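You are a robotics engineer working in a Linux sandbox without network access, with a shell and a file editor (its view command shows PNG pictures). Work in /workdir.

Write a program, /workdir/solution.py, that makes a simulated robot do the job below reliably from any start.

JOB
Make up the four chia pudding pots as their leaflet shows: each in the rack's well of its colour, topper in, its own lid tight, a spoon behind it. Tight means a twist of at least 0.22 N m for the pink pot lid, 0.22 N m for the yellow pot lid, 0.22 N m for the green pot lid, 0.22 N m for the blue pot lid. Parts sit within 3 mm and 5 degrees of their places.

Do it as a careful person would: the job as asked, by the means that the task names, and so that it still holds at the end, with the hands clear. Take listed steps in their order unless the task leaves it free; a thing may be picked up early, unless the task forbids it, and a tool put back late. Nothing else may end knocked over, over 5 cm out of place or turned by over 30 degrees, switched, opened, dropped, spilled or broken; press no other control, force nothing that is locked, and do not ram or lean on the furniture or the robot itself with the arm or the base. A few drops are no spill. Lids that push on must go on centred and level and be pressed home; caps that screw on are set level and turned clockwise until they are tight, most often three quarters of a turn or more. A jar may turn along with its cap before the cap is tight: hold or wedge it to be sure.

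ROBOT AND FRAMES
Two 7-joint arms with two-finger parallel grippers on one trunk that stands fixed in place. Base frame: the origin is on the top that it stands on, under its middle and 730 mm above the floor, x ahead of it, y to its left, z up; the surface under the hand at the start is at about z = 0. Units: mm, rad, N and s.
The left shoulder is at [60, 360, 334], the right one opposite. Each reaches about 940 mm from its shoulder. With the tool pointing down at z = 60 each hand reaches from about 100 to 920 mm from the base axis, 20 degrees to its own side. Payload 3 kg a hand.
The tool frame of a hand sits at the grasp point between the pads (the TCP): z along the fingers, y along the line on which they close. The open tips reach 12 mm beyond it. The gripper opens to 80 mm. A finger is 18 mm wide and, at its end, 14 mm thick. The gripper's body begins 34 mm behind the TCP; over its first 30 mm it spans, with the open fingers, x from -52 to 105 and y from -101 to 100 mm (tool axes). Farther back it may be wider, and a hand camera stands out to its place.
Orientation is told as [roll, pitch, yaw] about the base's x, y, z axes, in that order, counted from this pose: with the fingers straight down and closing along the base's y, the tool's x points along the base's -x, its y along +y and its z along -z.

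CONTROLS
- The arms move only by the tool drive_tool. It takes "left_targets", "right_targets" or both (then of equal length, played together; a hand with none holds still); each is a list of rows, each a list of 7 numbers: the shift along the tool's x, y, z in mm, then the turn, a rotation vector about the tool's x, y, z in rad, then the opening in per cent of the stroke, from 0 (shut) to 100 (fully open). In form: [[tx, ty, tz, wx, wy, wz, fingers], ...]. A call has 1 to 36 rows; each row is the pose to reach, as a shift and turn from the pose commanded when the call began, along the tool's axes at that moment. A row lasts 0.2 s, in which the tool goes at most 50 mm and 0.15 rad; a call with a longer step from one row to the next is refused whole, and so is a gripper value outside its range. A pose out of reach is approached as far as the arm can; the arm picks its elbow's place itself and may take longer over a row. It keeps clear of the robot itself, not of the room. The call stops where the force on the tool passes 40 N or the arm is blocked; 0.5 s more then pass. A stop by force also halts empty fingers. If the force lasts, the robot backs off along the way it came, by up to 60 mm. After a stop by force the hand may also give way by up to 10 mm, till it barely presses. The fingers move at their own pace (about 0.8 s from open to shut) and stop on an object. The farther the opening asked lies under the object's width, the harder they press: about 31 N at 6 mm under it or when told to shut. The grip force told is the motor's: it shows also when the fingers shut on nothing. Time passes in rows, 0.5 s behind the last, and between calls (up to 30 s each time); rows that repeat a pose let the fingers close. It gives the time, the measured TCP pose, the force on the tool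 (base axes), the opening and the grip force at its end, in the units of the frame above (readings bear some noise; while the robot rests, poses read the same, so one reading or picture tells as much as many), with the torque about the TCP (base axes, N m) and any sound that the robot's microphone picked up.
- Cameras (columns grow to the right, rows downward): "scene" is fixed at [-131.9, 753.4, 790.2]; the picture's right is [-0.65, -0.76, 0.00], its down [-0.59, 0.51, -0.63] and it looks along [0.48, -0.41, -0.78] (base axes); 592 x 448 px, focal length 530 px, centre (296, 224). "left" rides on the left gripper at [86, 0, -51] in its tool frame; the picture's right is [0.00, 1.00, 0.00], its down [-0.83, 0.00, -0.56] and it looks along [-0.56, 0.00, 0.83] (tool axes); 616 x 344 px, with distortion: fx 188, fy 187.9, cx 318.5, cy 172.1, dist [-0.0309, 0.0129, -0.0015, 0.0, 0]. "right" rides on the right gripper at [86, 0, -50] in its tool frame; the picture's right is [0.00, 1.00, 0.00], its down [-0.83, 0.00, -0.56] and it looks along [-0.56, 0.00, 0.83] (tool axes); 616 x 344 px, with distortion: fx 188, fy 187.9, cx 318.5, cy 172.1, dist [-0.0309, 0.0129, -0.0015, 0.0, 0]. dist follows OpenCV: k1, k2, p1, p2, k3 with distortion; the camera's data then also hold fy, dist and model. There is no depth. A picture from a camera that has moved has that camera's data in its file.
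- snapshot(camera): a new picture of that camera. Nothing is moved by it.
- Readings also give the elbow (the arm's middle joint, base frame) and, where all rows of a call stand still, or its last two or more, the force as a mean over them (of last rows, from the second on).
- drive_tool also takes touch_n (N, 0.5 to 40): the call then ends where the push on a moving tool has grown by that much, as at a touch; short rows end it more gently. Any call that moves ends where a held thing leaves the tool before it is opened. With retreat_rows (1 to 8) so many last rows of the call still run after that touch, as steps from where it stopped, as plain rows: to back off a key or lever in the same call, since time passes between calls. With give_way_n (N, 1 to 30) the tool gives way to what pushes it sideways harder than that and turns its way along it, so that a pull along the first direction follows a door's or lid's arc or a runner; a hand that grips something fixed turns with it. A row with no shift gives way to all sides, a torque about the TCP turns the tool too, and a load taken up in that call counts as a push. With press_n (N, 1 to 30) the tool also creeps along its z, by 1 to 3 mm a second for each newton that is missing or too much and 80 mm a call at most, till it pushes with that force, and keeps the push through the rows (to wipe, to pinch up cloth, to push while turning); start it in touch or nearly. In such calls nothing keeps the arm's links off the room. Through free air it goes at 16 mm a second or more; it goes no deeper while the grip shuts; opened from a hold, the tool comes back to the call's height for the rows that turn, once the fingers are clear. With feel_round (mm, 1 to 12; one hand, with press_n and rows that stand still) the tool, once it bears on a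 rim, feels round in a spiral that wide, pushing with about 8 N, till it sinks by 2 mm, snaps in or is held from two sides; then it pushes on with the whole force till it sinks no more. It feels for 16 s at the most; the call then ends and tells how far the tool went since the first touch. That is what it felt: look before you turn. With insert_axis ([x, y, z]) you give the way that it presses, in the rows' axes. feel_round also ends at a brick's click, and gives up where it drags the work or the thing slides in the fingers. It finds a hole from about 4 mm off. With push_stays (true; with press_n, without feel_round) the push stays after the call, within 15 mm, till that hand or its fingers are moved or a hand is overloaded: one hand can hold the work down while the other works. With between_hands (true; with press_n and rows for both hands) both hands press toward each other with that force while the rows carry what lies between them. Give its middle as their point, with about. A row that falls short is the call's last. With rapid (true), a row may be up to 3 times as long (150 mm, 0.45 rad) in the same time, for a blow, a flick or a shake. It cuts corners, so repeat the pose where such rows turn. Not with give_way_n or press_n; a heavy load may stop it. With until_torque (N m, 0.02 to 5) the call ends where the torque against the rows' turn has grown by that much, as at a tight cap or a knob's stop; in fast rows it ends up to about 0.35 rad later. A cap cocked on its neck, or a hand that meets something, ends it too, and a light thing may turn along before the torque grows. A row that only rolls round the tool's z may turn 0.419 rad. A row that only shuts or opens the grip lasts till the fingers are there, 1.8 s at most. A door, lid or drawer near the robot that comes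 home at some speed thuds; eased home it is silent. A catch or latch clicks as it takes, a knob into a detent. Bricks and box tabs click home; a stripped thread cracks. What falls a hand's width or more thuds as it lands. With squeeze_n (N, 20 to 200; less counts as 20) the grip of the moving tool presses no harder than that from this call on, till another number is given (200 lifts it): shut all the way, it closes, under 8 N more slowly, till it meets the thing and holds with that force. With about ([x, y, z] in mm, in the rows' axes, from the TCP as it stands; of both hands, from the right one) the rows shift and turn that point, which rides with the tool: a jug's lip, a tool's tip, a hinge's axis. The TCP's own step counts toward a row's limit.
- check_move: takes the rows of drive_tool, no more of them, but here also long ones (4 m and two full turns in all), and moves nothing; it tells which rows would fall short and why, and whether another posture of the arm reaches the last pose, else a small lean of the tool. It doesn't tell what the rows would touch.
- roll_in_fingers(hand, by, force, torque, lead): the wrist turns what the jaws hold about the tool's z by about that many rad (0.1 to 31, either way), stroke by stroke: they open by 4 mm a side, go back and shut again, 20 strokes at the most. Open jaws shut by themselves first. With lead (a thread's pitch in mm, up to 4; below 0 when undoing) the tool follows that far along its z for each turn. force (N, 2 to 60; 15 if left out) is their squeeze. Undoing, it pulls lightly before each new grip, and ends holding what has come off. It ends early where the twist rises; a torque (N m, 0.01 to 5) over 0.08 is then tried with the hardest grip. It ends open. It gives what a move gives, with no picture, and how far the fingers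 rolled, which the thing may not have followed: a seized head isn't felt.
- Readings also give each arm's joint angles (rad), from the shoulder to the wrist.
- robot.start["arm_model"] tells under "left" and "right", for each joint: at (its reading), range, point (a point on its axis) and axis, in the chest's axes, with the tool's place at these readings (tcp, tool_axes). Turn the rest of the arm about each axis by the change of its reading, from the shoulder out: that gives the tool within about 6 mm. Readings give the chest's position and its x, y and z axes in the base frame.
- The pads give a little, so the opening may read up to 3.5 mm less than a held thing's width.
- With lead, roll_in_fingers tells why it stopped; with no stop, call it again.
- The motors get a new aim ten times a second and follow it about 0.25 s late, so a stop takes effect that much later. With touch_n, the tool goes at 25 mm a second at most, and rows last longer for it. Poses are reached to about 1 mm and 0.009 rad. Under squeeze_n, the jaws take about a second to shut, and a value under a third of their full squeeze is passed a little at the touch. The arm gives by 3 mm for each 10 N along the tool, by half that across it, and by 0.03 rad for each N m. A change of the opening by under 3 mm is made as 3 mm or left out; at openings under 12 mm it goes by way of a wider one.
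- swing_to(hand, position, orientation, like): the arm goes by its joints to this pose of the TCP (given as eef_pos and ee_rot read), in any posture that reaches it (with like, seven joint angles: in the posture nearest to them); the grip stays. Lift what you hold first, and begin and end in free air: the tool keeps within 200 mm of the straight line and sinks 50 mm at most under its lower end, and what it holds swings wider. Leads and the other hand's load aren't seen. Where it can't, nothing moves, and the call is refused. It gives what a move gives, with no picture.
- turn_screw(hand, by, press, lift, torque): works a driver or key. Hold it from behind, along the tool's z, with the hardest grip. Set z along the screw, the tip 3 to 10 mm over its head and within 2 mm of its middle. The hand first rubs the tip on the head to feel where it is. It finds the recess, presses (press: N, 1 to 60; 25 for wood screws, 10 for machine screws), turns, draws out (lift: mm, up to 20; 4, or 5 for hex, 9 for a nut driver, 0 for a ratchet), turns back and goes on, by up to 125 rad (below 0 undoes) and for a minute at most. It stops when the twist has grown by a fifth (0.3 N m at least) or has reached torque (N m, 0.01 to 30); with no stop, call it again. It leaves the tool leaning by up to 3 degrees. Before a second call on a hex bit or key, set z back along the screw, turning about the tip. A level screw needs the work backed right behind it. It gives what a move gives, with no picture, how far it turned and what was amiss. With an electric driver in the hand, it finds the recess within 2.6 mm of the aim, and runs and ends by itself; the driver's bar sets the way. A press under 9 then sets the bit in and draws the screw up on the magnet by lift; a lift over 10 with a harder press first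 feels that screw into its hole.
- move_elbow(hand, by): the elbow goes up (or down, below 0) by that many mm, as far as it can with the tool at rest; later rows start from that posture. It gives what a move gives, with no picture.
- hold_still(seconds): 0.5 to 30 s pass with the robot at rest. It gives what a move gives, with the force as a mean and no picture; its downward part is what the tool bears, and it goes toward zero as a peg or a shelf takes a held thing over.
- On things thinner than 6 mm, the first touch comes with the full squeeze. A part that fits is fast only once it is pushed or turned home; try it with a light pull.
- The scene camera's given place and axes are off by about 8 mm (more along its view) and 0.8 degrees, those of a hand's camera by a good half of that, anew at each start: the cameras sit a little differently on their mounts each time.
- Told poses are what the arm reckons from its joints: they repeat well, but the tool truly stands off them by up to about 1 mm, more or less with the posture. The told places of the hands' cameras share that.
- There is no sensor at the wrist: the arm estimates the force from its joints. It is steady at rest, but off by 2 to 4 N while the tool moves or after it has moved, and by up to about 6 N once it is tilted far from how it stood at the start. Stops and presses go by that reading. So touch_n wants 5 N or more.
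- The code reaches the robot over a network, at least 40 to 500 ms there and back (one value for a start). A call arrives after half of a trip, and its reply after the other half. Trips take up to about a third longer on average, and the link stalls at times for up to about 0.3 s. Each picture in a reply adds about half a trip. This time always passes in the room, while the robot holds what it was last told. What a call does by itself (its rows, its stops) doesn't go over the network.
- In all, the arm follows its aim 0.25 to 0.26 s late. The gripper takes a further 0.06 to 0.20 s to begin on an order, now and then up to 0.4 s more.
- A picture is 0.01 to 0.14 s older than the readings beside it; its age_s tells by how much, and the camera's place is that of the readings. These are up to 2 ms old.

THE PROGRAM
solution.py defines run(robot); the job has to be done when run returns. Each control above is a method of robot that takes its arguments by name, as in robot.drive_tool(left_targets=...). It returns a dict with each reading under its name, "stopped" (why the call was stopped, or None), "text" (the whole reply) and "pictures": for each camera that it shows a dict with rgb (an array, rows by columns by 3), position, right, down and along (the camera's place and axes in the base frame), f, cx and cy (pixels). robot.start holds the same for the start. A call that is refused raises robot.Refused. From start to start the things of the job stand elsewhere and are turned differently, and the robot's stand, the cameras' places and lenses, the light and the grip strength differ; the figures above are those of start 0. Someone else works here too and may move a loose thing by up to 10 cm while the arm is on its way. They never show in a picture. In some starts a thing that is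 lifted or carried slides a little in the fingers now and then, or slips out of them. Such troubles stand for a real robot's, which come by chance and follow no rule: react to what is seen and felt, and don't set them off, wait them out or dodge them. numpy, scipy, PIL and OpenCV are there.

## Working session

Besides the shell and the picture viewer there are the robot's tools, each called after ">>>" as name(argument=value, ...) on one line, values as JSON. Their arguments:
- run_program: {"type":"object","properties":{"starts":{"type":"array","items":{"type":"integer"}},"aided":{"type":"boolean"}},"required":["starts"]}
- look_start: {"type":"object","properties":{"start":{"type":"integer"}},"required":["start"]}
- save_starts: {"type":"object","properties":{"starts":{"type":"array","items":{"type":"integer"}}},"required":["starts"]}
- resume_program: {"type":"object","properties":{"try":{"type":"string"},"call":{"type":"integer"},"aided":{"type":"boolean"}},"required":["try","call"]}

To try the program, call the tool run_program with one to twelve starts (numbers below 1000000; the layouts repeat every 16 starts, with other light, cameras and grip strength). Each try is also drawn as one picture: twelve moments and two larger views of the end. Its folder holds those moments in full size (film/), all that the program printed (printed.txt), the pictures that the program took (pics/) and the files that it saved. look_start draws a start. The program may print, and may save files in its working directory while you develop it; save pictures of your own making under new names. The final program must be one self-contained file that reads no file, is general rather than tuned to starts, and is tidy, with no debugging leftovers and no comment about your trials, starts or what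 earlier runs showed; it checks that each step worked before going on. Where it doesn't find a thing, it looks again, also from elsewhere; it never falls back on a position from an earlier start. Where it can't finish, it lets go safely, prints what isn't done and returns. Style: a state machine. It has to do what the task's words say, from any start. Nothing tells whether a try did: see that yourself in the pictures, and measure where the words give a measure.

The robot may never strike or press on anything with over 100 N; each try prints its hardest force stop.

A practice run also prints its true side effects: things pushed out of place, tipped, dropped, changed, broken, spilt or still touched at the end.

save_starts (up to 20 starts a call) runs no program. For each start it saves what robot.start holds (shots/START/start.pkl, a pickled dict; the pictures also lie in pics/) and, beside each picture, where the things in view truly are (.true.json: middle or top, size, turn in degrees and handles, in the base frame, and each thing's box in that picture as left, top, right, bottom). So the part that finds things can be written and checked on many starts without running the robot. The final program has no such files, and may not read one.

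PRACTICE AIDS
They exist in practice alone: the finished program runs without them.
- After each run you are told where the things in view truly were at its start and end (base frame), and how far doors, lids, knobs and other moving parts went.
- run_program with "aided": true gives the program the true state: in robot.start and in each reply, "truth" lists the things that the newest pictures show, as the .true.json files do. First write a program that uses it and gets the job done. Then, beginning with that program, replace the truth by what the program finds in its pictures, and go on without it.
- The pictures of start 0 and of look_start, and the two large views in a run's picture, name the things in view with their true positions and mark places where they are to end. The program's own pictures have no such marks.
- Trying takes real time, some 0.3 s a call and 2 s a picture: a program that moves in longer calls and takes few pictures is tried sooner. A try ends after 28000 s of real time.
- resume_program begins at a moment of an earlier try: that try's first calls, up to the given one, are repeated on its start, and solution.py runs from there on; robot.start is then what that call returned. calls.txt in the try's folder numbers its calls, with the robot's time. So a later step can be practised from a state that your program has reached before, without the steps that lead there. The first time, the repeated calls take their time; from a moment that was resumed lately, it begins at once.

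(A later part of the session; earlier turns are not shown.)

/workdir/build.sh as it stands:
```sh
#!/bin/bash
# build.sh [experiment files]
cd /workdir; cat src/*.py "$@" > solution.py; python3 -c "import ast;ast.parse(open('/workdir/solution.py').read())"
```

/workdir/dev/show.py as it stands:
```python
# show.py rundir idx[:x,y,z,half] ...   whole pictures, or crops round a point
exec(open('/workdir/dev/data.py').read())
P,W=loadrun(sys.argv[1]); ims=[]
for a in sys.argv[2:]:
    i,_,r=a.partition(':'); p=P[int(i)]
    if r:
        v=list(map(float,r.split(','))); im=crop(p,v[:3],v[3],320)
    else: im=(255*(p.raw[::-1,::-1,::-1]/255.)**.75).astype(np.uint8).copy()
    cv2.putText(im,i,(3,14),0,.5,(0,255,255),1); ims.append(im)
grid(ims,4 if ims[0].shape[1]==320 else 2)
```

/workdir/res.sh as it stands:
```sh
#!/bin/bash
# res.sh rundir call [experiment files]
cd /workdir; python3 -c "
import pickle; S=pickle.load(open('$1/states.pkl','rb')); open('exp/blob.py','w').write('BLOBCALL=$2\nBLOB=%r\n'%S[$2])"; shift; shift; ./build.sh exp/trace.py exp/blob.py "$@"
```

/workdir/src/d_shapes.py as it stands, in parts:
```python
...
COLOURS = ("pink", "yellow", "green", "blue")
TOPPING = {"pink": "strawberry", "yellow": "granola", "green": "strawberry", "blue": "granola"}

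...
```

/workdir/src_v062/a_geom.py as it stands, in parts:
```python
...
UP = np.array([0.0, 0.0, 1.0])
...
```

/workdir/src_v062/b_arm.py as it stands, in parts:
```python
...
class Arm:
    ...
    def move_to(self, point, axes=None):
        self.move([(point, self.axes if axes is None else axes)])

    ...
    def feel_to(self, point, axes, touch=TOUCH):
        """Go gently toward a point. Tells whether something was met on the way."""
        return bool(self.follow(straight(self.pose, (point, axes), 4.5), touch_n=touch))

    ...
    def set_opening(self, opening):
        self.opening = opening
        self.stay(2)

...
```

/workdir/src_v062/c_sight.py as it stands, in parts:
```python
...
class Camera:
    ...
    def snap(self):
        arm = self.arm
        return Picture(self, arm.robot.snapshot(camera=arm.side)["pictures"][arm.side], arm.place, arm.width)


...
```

```bash
cd /workdir && grep -v "check\|fit \|move_elbow\| pic \|^#.* [lr][0-9]* t.*w[0-9.]*$\|touch_n\|short_of\|measure_load\|STATE\|^#" runs/066_start1004/log.txt | sed 's/array//g; s/strawberry/s./g' | cut -c1-120 | sed -n '14,100p' | grep -v "make_room\|== stand_up\|== release"
```

```text
   find_astray True [('pink pot', ([ 327. , -106.1,   47.4]), 90, 123)]
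   approach left pink pot [ 348.6 -138.7   47.6] cost 42 yaw 313 lean -24 hold 60.0+0 tilt 0
== lay_down 
!! Looking round: the pink pot does not stand
== look_round 
== fetch pink pot in its well
   approach left pink pot [204.8  -2.5   0. ] cost 3 yaw 230 lean 0 hold None+0 tilt 0
== insert pink pot in its well
   aim [321.6 180.8   6. ]
   look_at [321.2 180.2   6. ] tilt 0.5 sup 0.85
== fetch topper in the pink pot
   approach left s. topper [329.6 270.7   0. ] cost 9 yaw 300 lean 8 hold None+0 tilt 0
== insert topper in the pink pot
DROP s. topper [333.9 244.7 169.6] 52
!! topper in the pink pot: the s. topper has left the fingers
   look_at None
== look_round topper in the pink pot
== fetch topper in the pink pot
   approach right s. topper [ 133.7 -222.8    0. ] cost 16 yaw 60 lean 40 hold None+0 tilt 0
== insert topper in the pink pot
   aim [321.6 180.4  71.5]
   look_at [322.3 180.6  70.9] tilt 0.2 sup 0.90
== fetch pink lid on
   approach left pink lid [192.7 352.3   0. ] cost 36 yaw 20 lean 48 hold None+0 tilt 0
== insert pink lid on
DROP pink lid [286.7 315.6 170.4] 40
!! pink lid on: the pink lid has left the fingers
   look_at None
== look_round pink lid on
   find_astray True [('pink lid', ([289.5, 315.1,  28.7]), 150, -61)]
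   find_astray True [('pink lid', ([289.8, 314.7,  26.3]), 151, -64)]
   approach left green pot [346.3 351.6   0. ] cost 5 yaw 0 lean 8 hold None+0 tilt 0
== lay_down 
   find_astray True [('pink lid', ([289.1, 315. ,  26.8]), 152, -63)]
   approach NONE
   approach left s. topper [316.3 266.    0. ] cost 18 yaw 310 lean 8 hold None+0 tilt 0
== lay_down 
   find_astray True [('pink lid', ([285.9, 323.4,  14.7]), 179, 2)]
   approach left pink lid [285.7 323.4  28.4] cost 9 yaw 2 lean 24 hold 7.5+0 tilt 0
== hand_over 
== lay_down 
== fetch pink lid on
   approach left pink lid [ 390.4 -240.     0. ] cost 2 yaw 290 lean 0 hold None+0 tilt 0
== insert pink lid on
   aim [321.3 179.9  77. ]
     []
   look_at None
   look_at None
== look_round pink lid on
   find_astray True [('pink lid', ([213.6, 387.9,  29.8]), 89, -116)]
   find_astray True [('pink lid', ([213.6, 389.4,  29.3]), 91, -115)]
   approach left pink lid [219.4 401.8  29.5] cost 49 yaw 65 lean 55 hold 20.0+0 tilt -90
== lay_down 
   find_astray True [('pink lid', ([330. , 299.5,  32. ]), 101, 89)]
   approach left pink lid [329.7 286.   34.7] cost 23 yaw 269 lean -35 hold 20.0+0 tilt -28
== lay_down 
!! Looking round: the left arm was stopped on its way (stopped in row 29 (left hand): the force on the tool passed its l
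== look_round 
   find_astray True [('blue pot', ([329.1, -81.4,  54.2]), 145, -124)]
   find_astray True [('pink lid', ([334. , 293.6,  31.1]), 91, -90), ('blue pot', ([329.1, -81.4,  54.2]), 145, -124)]
   find_astray False [('pink lid', ([334. , 293.6,  31.1]), 91, -90), ('blue pot', ([329.1, -81.4,  54.2]), 145, -124)]
!! Looking round: the blue pot is not where it was
== look_round 
   find_astray True [('pink lid', ([334.5, 293.2,  33.1]), 90, 88)]
   find_astray True [('pink lid', ([334.1, 293.8,  30. ]), 90, 89)]
   approach left pink lid [333.7 280.1  29.9] cost 18 yaw 269 lean -35 hold 20.0+0 tilt -28
== lay_down 
== fetch pink lid on
   approach left pink lid [339.6 306.3   0. ] cost 6 yaw 20 lean 8 hold None+0 tilt 0
== insert pink lid on
   aim [319.2 179.6  77. ]
```

View /workdir/runs/066_start1004/film.png

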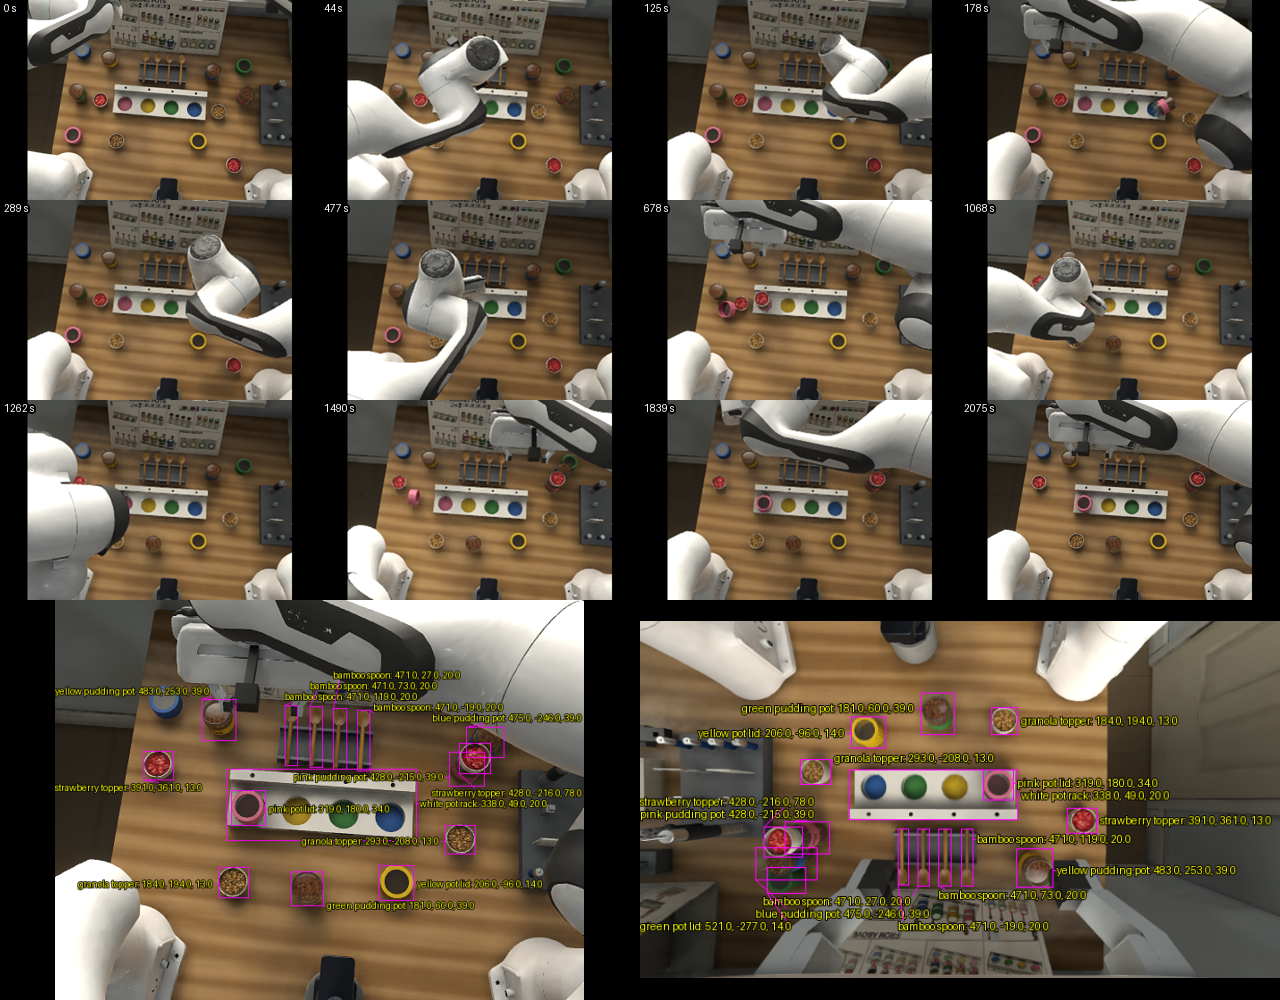

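```bash
cd /workdir && sed -n '/^#486/,/^#512/p;/^#596/,/^#612/p' runs/066_start1004/log.txt | grep -v "check\|fit near\|fit rack" | cut -c1-150
```

```text
(no output)
```

```bash
cd /workdir && awk '/^#[0-9]+ /{n=substr($1,2)+0} (n>=486&&n<=506)||(n>=596&&n<=606)' runs/066_start1004/log.txt | grep -v "check\|fit near\|fit rack" | cut -c1-135
```

```text
#487 l36 t1027 [400.5   2.2 185.8] [-42.8  -0.1] F [-1.2 -1.2 -0.7] Mz 0.24 w79.9
#488 l13 t1030 [ 388.9 -239.3  112.1] [-70.1   0.1] F [-1.1 -0.2  0.1] Mz 0.20 w79.9
#489 move_elbow t1031 [0.789, 0.712, 0.323, 1.653, -0.281, 0.826, 0.01] [228.1, 152.9, 521.9] None
   approach left pink lid [ 390.4 -240.     0. ] cost 2 yaw 290 lean 0 hold None+0 tilt 0
#491 pic 68
   fit pink lid [ 389.3 -240.1    0. ] d [-1.  -0.1  0. ] tilt 0.0 sup 0.71 n 105
   fit pink lid [ 388.9 -239.3   27.5] d [-0.4  0.8  0. ] tilt 180.0 sup 0.57 n 74
#492 l2 t1033 [ 389.  -240.2  112.9] [-70.1  -0. ] F [ 0.2 -1.8  0.2] Mz 0.08 w79.9
#493 l16 t1037 [ 389.2 -240.    48.1] [-70.1   0.1] F [ 0.3 -1.4  0. ] Mz 0.19 w79.9 touch_n=9
#494 l8 t1039 [ 389.7 -240.5   18.4] [-70.    0.1] F [-0.3 -0.1  0.2] Mz 0.15 w79.9 touch_n=7.0
#495 l2 t1041 [ 389.6 -240.4   18.3] [-70.    0.1] F [-0.2  0.   0.3] Mz 0.16 w58.5
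#496 l4 t1042 [ 389.  -240.1  113. ] [-70.   -0.3] F [ 1.2 -1.  -0.4] Mz 0.19 w58.5
== insert pink lid on
#498 l16 t1046 [320.  179.8 160.4] [-29.9   0.1] F [-1.4 -0.6 -1. ] Mz 0.25 w58.5
#499 pic 69
   fit pink lid [319.7 180.  141.6] d [ 0.   0.1 -0.5] tilt 0.6 sup 0.55 n 59
   fit pink lid [320.4 179.6 138.8] d [ 0.8 -0.3  1.7] tilt 3.3 sup 0.43 n 48
   fit pink lid [320.6 179.8 132.2] d [ 1.  -0.1  0.1] tilt 1.0 sup 0.17 n 20
   fit pink lid [320.6 179.8 128.9] d [ 1.  -0.1  1.8] tilt 0.7 sup 0.12 n 15
   measure_load [ 0.4  0.  18.8] lean 0.2
   aim [321.3 179.9  77. ]
#500 l2 t1048 [321.9 179.9 122.2] [-29.9   0.1] F [-2.1 -1.4 -1.4] Mz 0.34 w58.5
#501 l8 t1050 [322.  179.9 102.7] [-29.9   0.1] F [-1.6 -2.5 -0.8] Mz 0.34 w58.5 touch_n=7.0 STOP stopped in row 6 (left hand): the for
   short_of 7.0
#502 l2 t1068 [322.7 177.   96.3] [-30.9  -0.1] F [2.1 0.  6.5] Mz 0.18 w58.5 feel_round=3 press_n=10.0
     []
#503 l2 t1069 [321.7 177.2  96.3] [-30.1   0.2] F [ 1.  -0.8  0.3] Mz 0.18 w58.5
   short_of 0.6
#504 l2 t1070 [320.9 177.   95.9] [-30.1   0.5] F [-0.8 -0.6  0.8] Mz 0.12 w70.3
#505 l3 t1071 [321.2 177.5 151.2] [-30.    0.3] F [-0.4 -1.6 -0.2] Mz 0.15 w70.3
#506 pic 70
   fit pink lid [321.9 180.3  76.2] d [ 0.5  0.5 -0.8] tilt 0.4 sup 0.02 n 3
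   look_at None
#597 pic 86
   fit pink lid [330.  286.4  34.7] d [0.3 0.5 0. ] tilt 101.1 sup 0.73 n 108
#598 l2 t1318 [331.6 343.1 114.2] [-90.9 -35. ] F [-1.6 -2.4 -1.1] Mz 0.24 w79.5
#599 l16 t1321 [330.8 306.2  60.5] [-91.3 -34.9] F [-1.7  1.4 -0.6] Mz 0.07 w79.5 touch_n=9
#600 l8 t1324 [329.8 306.1  30.9] [-91.3 -34.9] F [-1.2  0.7 -2.1] Mz 0.07 w79.5 touch_n=7.0
#601 l2 t1326 [329.7 306.1  30.7] [-91.3 -35. ] F [-1.1  0.7 -2.1] Mz 0.05 w58.1
#602 l4 t1327 [331.5 343.7 114.5] [-91.2 -34.9] F [-1.3 -1.4 -3.7] Mz 0.12 w58.1
== lay_down 
#604 l29 t1335 [ 386.  -249.6   87.9] [29.8 38.5] F [-2.5 -0.3  0.3] Mz 0.09 w58.1 STOP stopped in row 29 (left hand): the force on the
!! Looking round: the left arm was stopped on its way (stopped in row 29 (left hand): the force on the tool passed its limit at 44 N (t
== release 
#606 l29 t1342 [330.2 342.9 113.4] [-90.8 -35.1] F [-1.6 -1.  -2.4] Mz 0.09 w57.7
```

```bash
cd /workdir && python3 dev/show.py runs/066_start1004 69 70 85 86; cat runs/066_start1004/calls.txt | sed -n '603,606p' | cut -c1-200
```

```text
603 1328.2 s check_move
604 1334.6 s drive_tool
605 1335.4 s check_move
606 1341.8 s drive_tool
```

View /workdir/v/a.png

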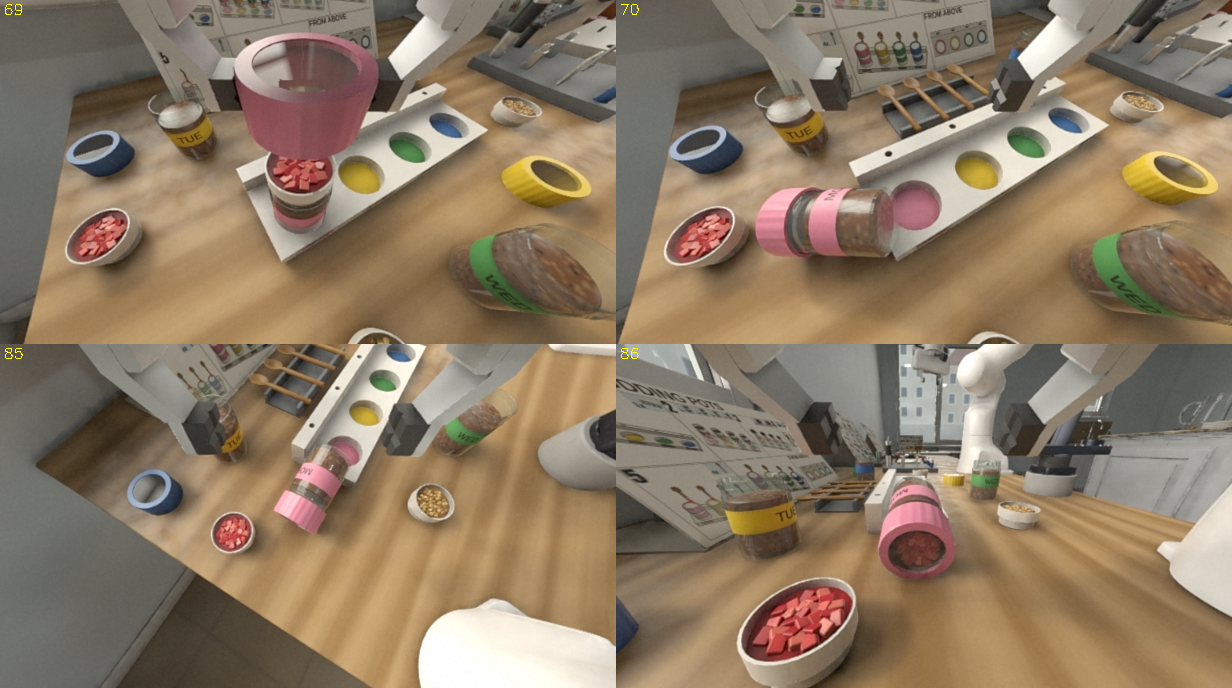

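```bash
cd /workdir && grep "^STATE" runs/066_start1004/log.txt | tr '\n' ' '; cat > exp/e43.py <<'EOF'
def experiment(job):
    arm=job.arms['left']; arm.readings=arm.robot.start; arm.opening=0
    p,a=arm.pose
    arm.camera.snap()
    arm.set_opening(70.4); arm.camera.snap()
    arm.move_to(p+8*UP,a); arm.camera.snap()
    arm.move_to(p+25*UP,a); arm.camera.snap()
EOF
S=$(grep "^STATE" runs/066_start1004/log.txt | awk '$2<503{s=$2} END{print s}'); ./res.sh runs/066_start1004 $S exp/e43.py
```

```text
STATE 48 STATE 166 STATE 185 STATE 233 STATE 254 STATE 482 STATE 729 STATE 793 STATE 835 STATE 878 
```

>>> resume_program(try="066_start1004", call=503, aided=true)

```text
start 1004: the program ran to its end; ended at 1072 s after 7 calls; force stops 0; side effects: cp lid0 is still touched; picture: runs/067_start1004/film.png
truly, at the start (base frame, mm): white pot rack middle [336.0, 51.0, 20.0], turned -90.0 degrees; pink pudding pot middle [381.0, -257.0, 39.0], turned -86.0 degrees; strawberry topper middle [133.0, -224.0, 13.0], turned -61.0 degrees; bamboo spoon middle [471.0, 119.0, 20.0], turned 90.0 degrees; yellow pudding pot middle [483.0, 253.0, 39.0], turned -95.0 degrees; granola topper middle [184.0, 194.0, 13.0], turned -105.0 degrees; bamboo spoon middle [471.0, 73.0, 20.0], turned 90.0 degrees; green pudding pot middle [347.0, 352.0, 39.0], turned -102.0 degrees; strawberry topper middle [329.0, 271.0, 13.0], turned -79.0 degrees; bamboo spoon middle [471.0, 27.0, 20.0], turned 90.0 degrees; blue pudding pot middle [462.0, -135.0, 39.0], turned -97.0 degrees; granola topper middle [319.0, -165.0, 13.0], turned -95.0 degrees; bamboo spoon middle [471.0, -19.0, 20.0], turned 90.0 degrees; pink pot lid middle [193.0, 352.0, 14.0], turned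 -54.0 degrees; yellow pot lid middle [206.0, -96.0, 14.0], turned 174.0 degrees; green pot lid middle [504.0, -256.0, 14.0], turned -96.0 degrees
truly, at the end (base frame, mm): white pot rack middle [338.0, 49.0, 20.0], turned -89.0 degrees; pink pudding pot middle [320.0, 174.0, 58.0], turned 52.0 degrees; strawberry topper middle [325.0, 180.0, 96.0], turned -59.0 degrees; bamboo spoon middle [471.0, 119.0, 20.0], turned 90.0 degrees; yellow pudding pot middle [483.0, 253.0, 39.0], turned -95.0 degrees; granola topper middle [184.0, 194.0, 13.0], turned -105.0 degrees; bamboo spoon middle [471.0, 73.0, 20.0], turned 90.0 degrees; green pudding pot middle [181.0, 60.0, 39.0], turned -172.0 degrees; strawberry topper middle [391.0, 361.0, 13.0], turned -23.0 degrees; bamboo spoon middle [471.0, 27.0, 20.0], turned 90.0 degrees; blue pudding pot middle [462.0, -135.0, 39.0], turned -97.0 degrees; granola topper middle [293.0, -208.0, 13.0], turned -77.0 degrees; bamboo spoon middle [471.0, -19.0, 20.0], turned 90.0 degrees; pink pot lid middle [325.0, 180.0, 103.0], turned 99.0 degrees; yellow pot lid middle [206.0, -96.0, 14.0], turned 174.0 degrees; green pot lid middle [504.0, -256.0, 14.0], turned -96.0 degrees
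```

```bash
cd /workdir && cut -c1-140 runs/067_start1004/log.txt; python3 dev/show.py runs/067_start1004 0 1 2 3
```

```text
#483 pic 0
#484 l2 t1070 [321.1 177.3  95.9] [-30.1   0.5] F [-0.5 -1.1 -0.9] Mz 0.14 w70.3
#485 pic 1
#486 l2 t1071 [321.6 177.4 103.4] [-30.1   0.2] F [-1.2 -1.  -3. ] Mz 0.12 w70.3
#487 pic 2
#488 l2 t1072 [321.9 176.9 122.1] [-30.1   0.2] F [ 0.4 -1.3  0.5] Mz 0.10 w70.3
#489 pic 3
```

View /workdir/v/a.png

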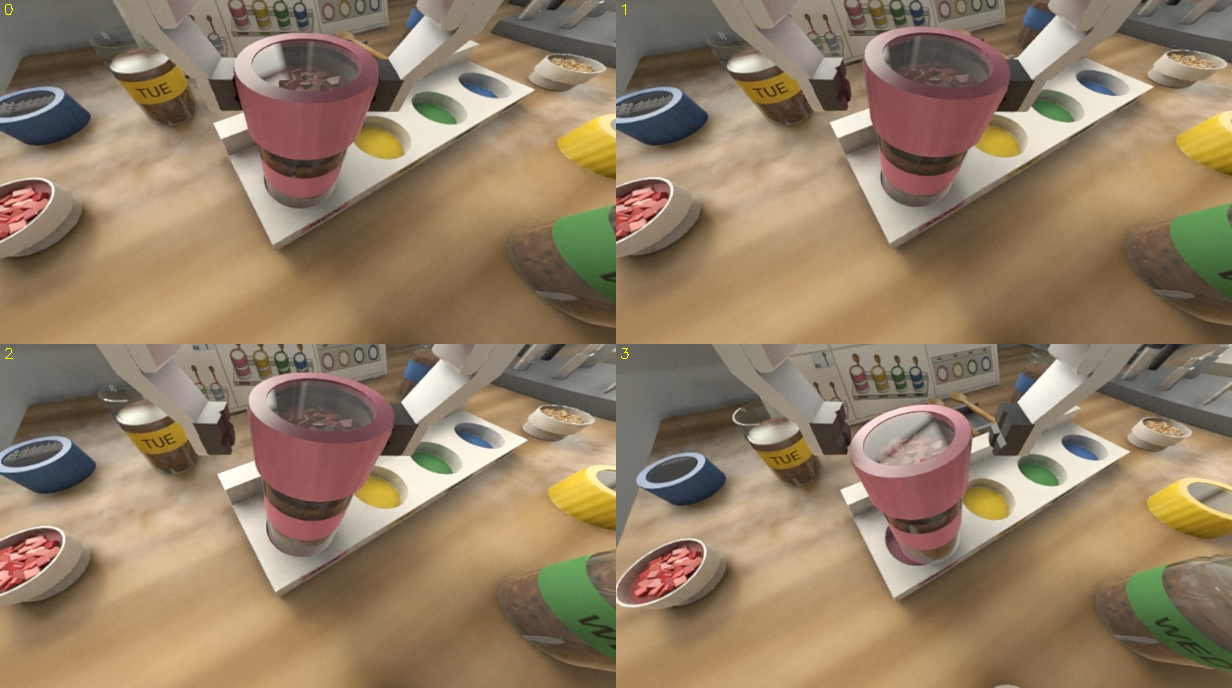

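```bash
cd /workdir && cat > exp/e43.py <<'EOF'
def experiment(job):
    arm=job.arms['left']; arm.readings=arm.robot.start; arm.opening=0
    p,a=arm.pose
    arm.set_opening(70.4); arm.camera.snap()
    arm.feel_to(p-4*UP,a,12); arm.camera.snap()
    arm.move_to(p+20*UP,a); arm.camera.snap()
    arm.move_to(p+55*UP,a); arm.camera.snap()
EOF
./res.sh runs/066_start1004 482 exp/e43.py
```

```text
(no output)
```

>>> resume_program(try="066_start1004", call=503, aided=true)

```text
start 1004: the program ran to its end; ended at 1073 s after 8 calls; force stops 0; side effects: none; picture: runs/068_start1004/film.png
truly, at the start (base frame, mm): white pot rack middle [336.0, 51.0, 20.0], turned -90.0 degrees; pink pudding pot middle [381.0, -257.0, 39.0], turned -86.0 degrees; strawberry topper middle [133.0, -224.0, 13.0], turned -61.0 degrees; bamboo spoon middle [471.0, 119.0, 20.0], turned 90.0 degrees; yellow pudding pot middle [483.0, 253.0, 39.0], turned -95.0 degrees; granola topper middle [184.0, 194.0, 13.0], turned -105.0 degrees; bamboo spoon middle [471.0, 73.0, 20.0], turned 90.0 degrees; green pudding pot middle [347.0, 352.0, 39.0], turned -102.0 degrees; strawberry topper middle [329.0, 271.0, 13.0], turned -79.0 degrees; bamboo spoon middle [471.0, 27.0, 20.0], turned 90.0 degrees; blue pudding pot middle [462.0, -135.0, 39.0], turned -97.0 degrees; granola topper middle [319.0, -165.0, 13.0], turned -95.0 degrees; bamboo spoon middle [471.0, -19.0, 20.0], turned 90.0 degrees; pink pot lid middle [193.0, 352.0, 14.0], turned -54.0 degrees; yellow pot lid middle [206.0, -96.0, 14.0], turned 174.0 degrees; green pot lid middle [504.0, -256.0, 14.0], turned -96.0 degrees
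truly, at the end (base frame, mm): white pot rack middle [338.0, 49.0, 20.0], turned -90.0 degrees; pink pudding pot middle [328.0, 194.0, 44.0], turned 31.0 degrees; strawberry topper middle [344.0, 227.0, 58.0], turned -38.0 degrees; bamboo spoon middle [471.0, 119.0, 20.0], turned 90.0 degrees; yellow pudding pot middle [483.0, 253.0, 39.0], turned -95.0 degrees; granola topper middle [184.0, 194.0, 13.0], turned -105.0 degrees; bamboo spoon middle [471.0, 73.0, 20.0], turned 90.0 degrees; green pudding pot middle [181.0, 60.0, 39.0], turned -172.0 degrees; strawberry topper middle [391.0, 361.0, 13.0], turned -23.0 degrees; bamboo spoon middle [471.0, 27.0, 20.0], turned 90.0 degrees; blue pudding pot middle [462.0, -135.0, 39.0], turned -97.0 degrees; granola topper middle [293.0, -208.0, 13.0], turned -77.0 degrees; bamboo spoon middle [471.0, -19.0, 20.0], turned 90.0 degrees; pink pot lid middle [346.0, 233.0, 61.0], turned 125.0 degrees; yellow pot lid middle [206.0, -96.0, 14.0], turned 174.0 degrees; green pot lid middle [504.0, -256.0, 14.0], turned -96.0 degrees
```

```bash
cd /workdir && cut -c1-140 runs/068_start1004/log.txt; python3 dev/show.py runs/068_start1004 0 1 2 3
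```

```text
#483 l2 t1070 [321.2 177.2  95.8] [-30.1   0.5] F [-0.8 -0.6  0.8] Mz 0.12 w70.3
#484 pic 0
#485 l2 t1071 [322.3 176.8  95.1] [-30.1   0.1] F [-1.5 -0.9  8.6] Mz 0.15 w70.3 touch_n=12
#486 pic 1
#487 l2 t1072 [321.3 178.  113.6] [-30.1   0.2] F [ 1.1 -0.7 -1.3] Mz 0.02 w70.3
#488 pic 2
#489 l2 t1073 [321.8 176.8 150.8] [-30.2   0.2] F [-1.2 -1.6 -0.6] Mz 0.17 w70.3
#490 pic 3
```

View /workdir/v/a.png

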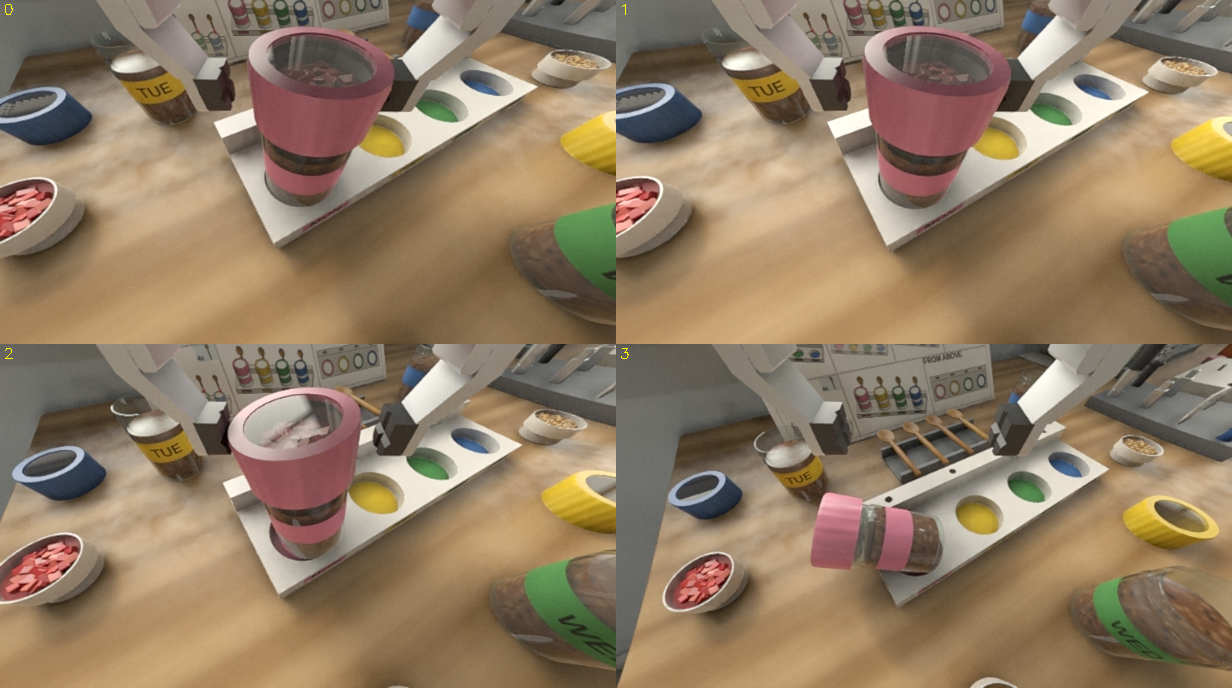

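```bash
cd /workdir; ls; wc -l src/*.py; ls runs | tail -20
```

```text
build.sh
dev
exp
lg.sh
mont.py
pics
pm.py
res.sh
runs
sh.sh
shots
sl.sh
solution.py
src
src_v047
src_v053
src_v056
src_v062
start0
tr.sh
v
    94 src/a_geom.py
   231 src/b_arm.py
   273 src/c_sight.py
   429 src/d_shapes.py
   411 src/e_room.py
   798 src/f_job.py
  2236 total
062_start1068
062_start1070
062_start1071
062_start1072
062_start1073
062_start1074
062_start1075
062_start1076
062_start1077
063_start1065
064_start1066
065_start1066
066_start1001
066_start1002
066_start1003
066_start1004
066_start1005
066_start1006
067_start1004
068_start1004
```

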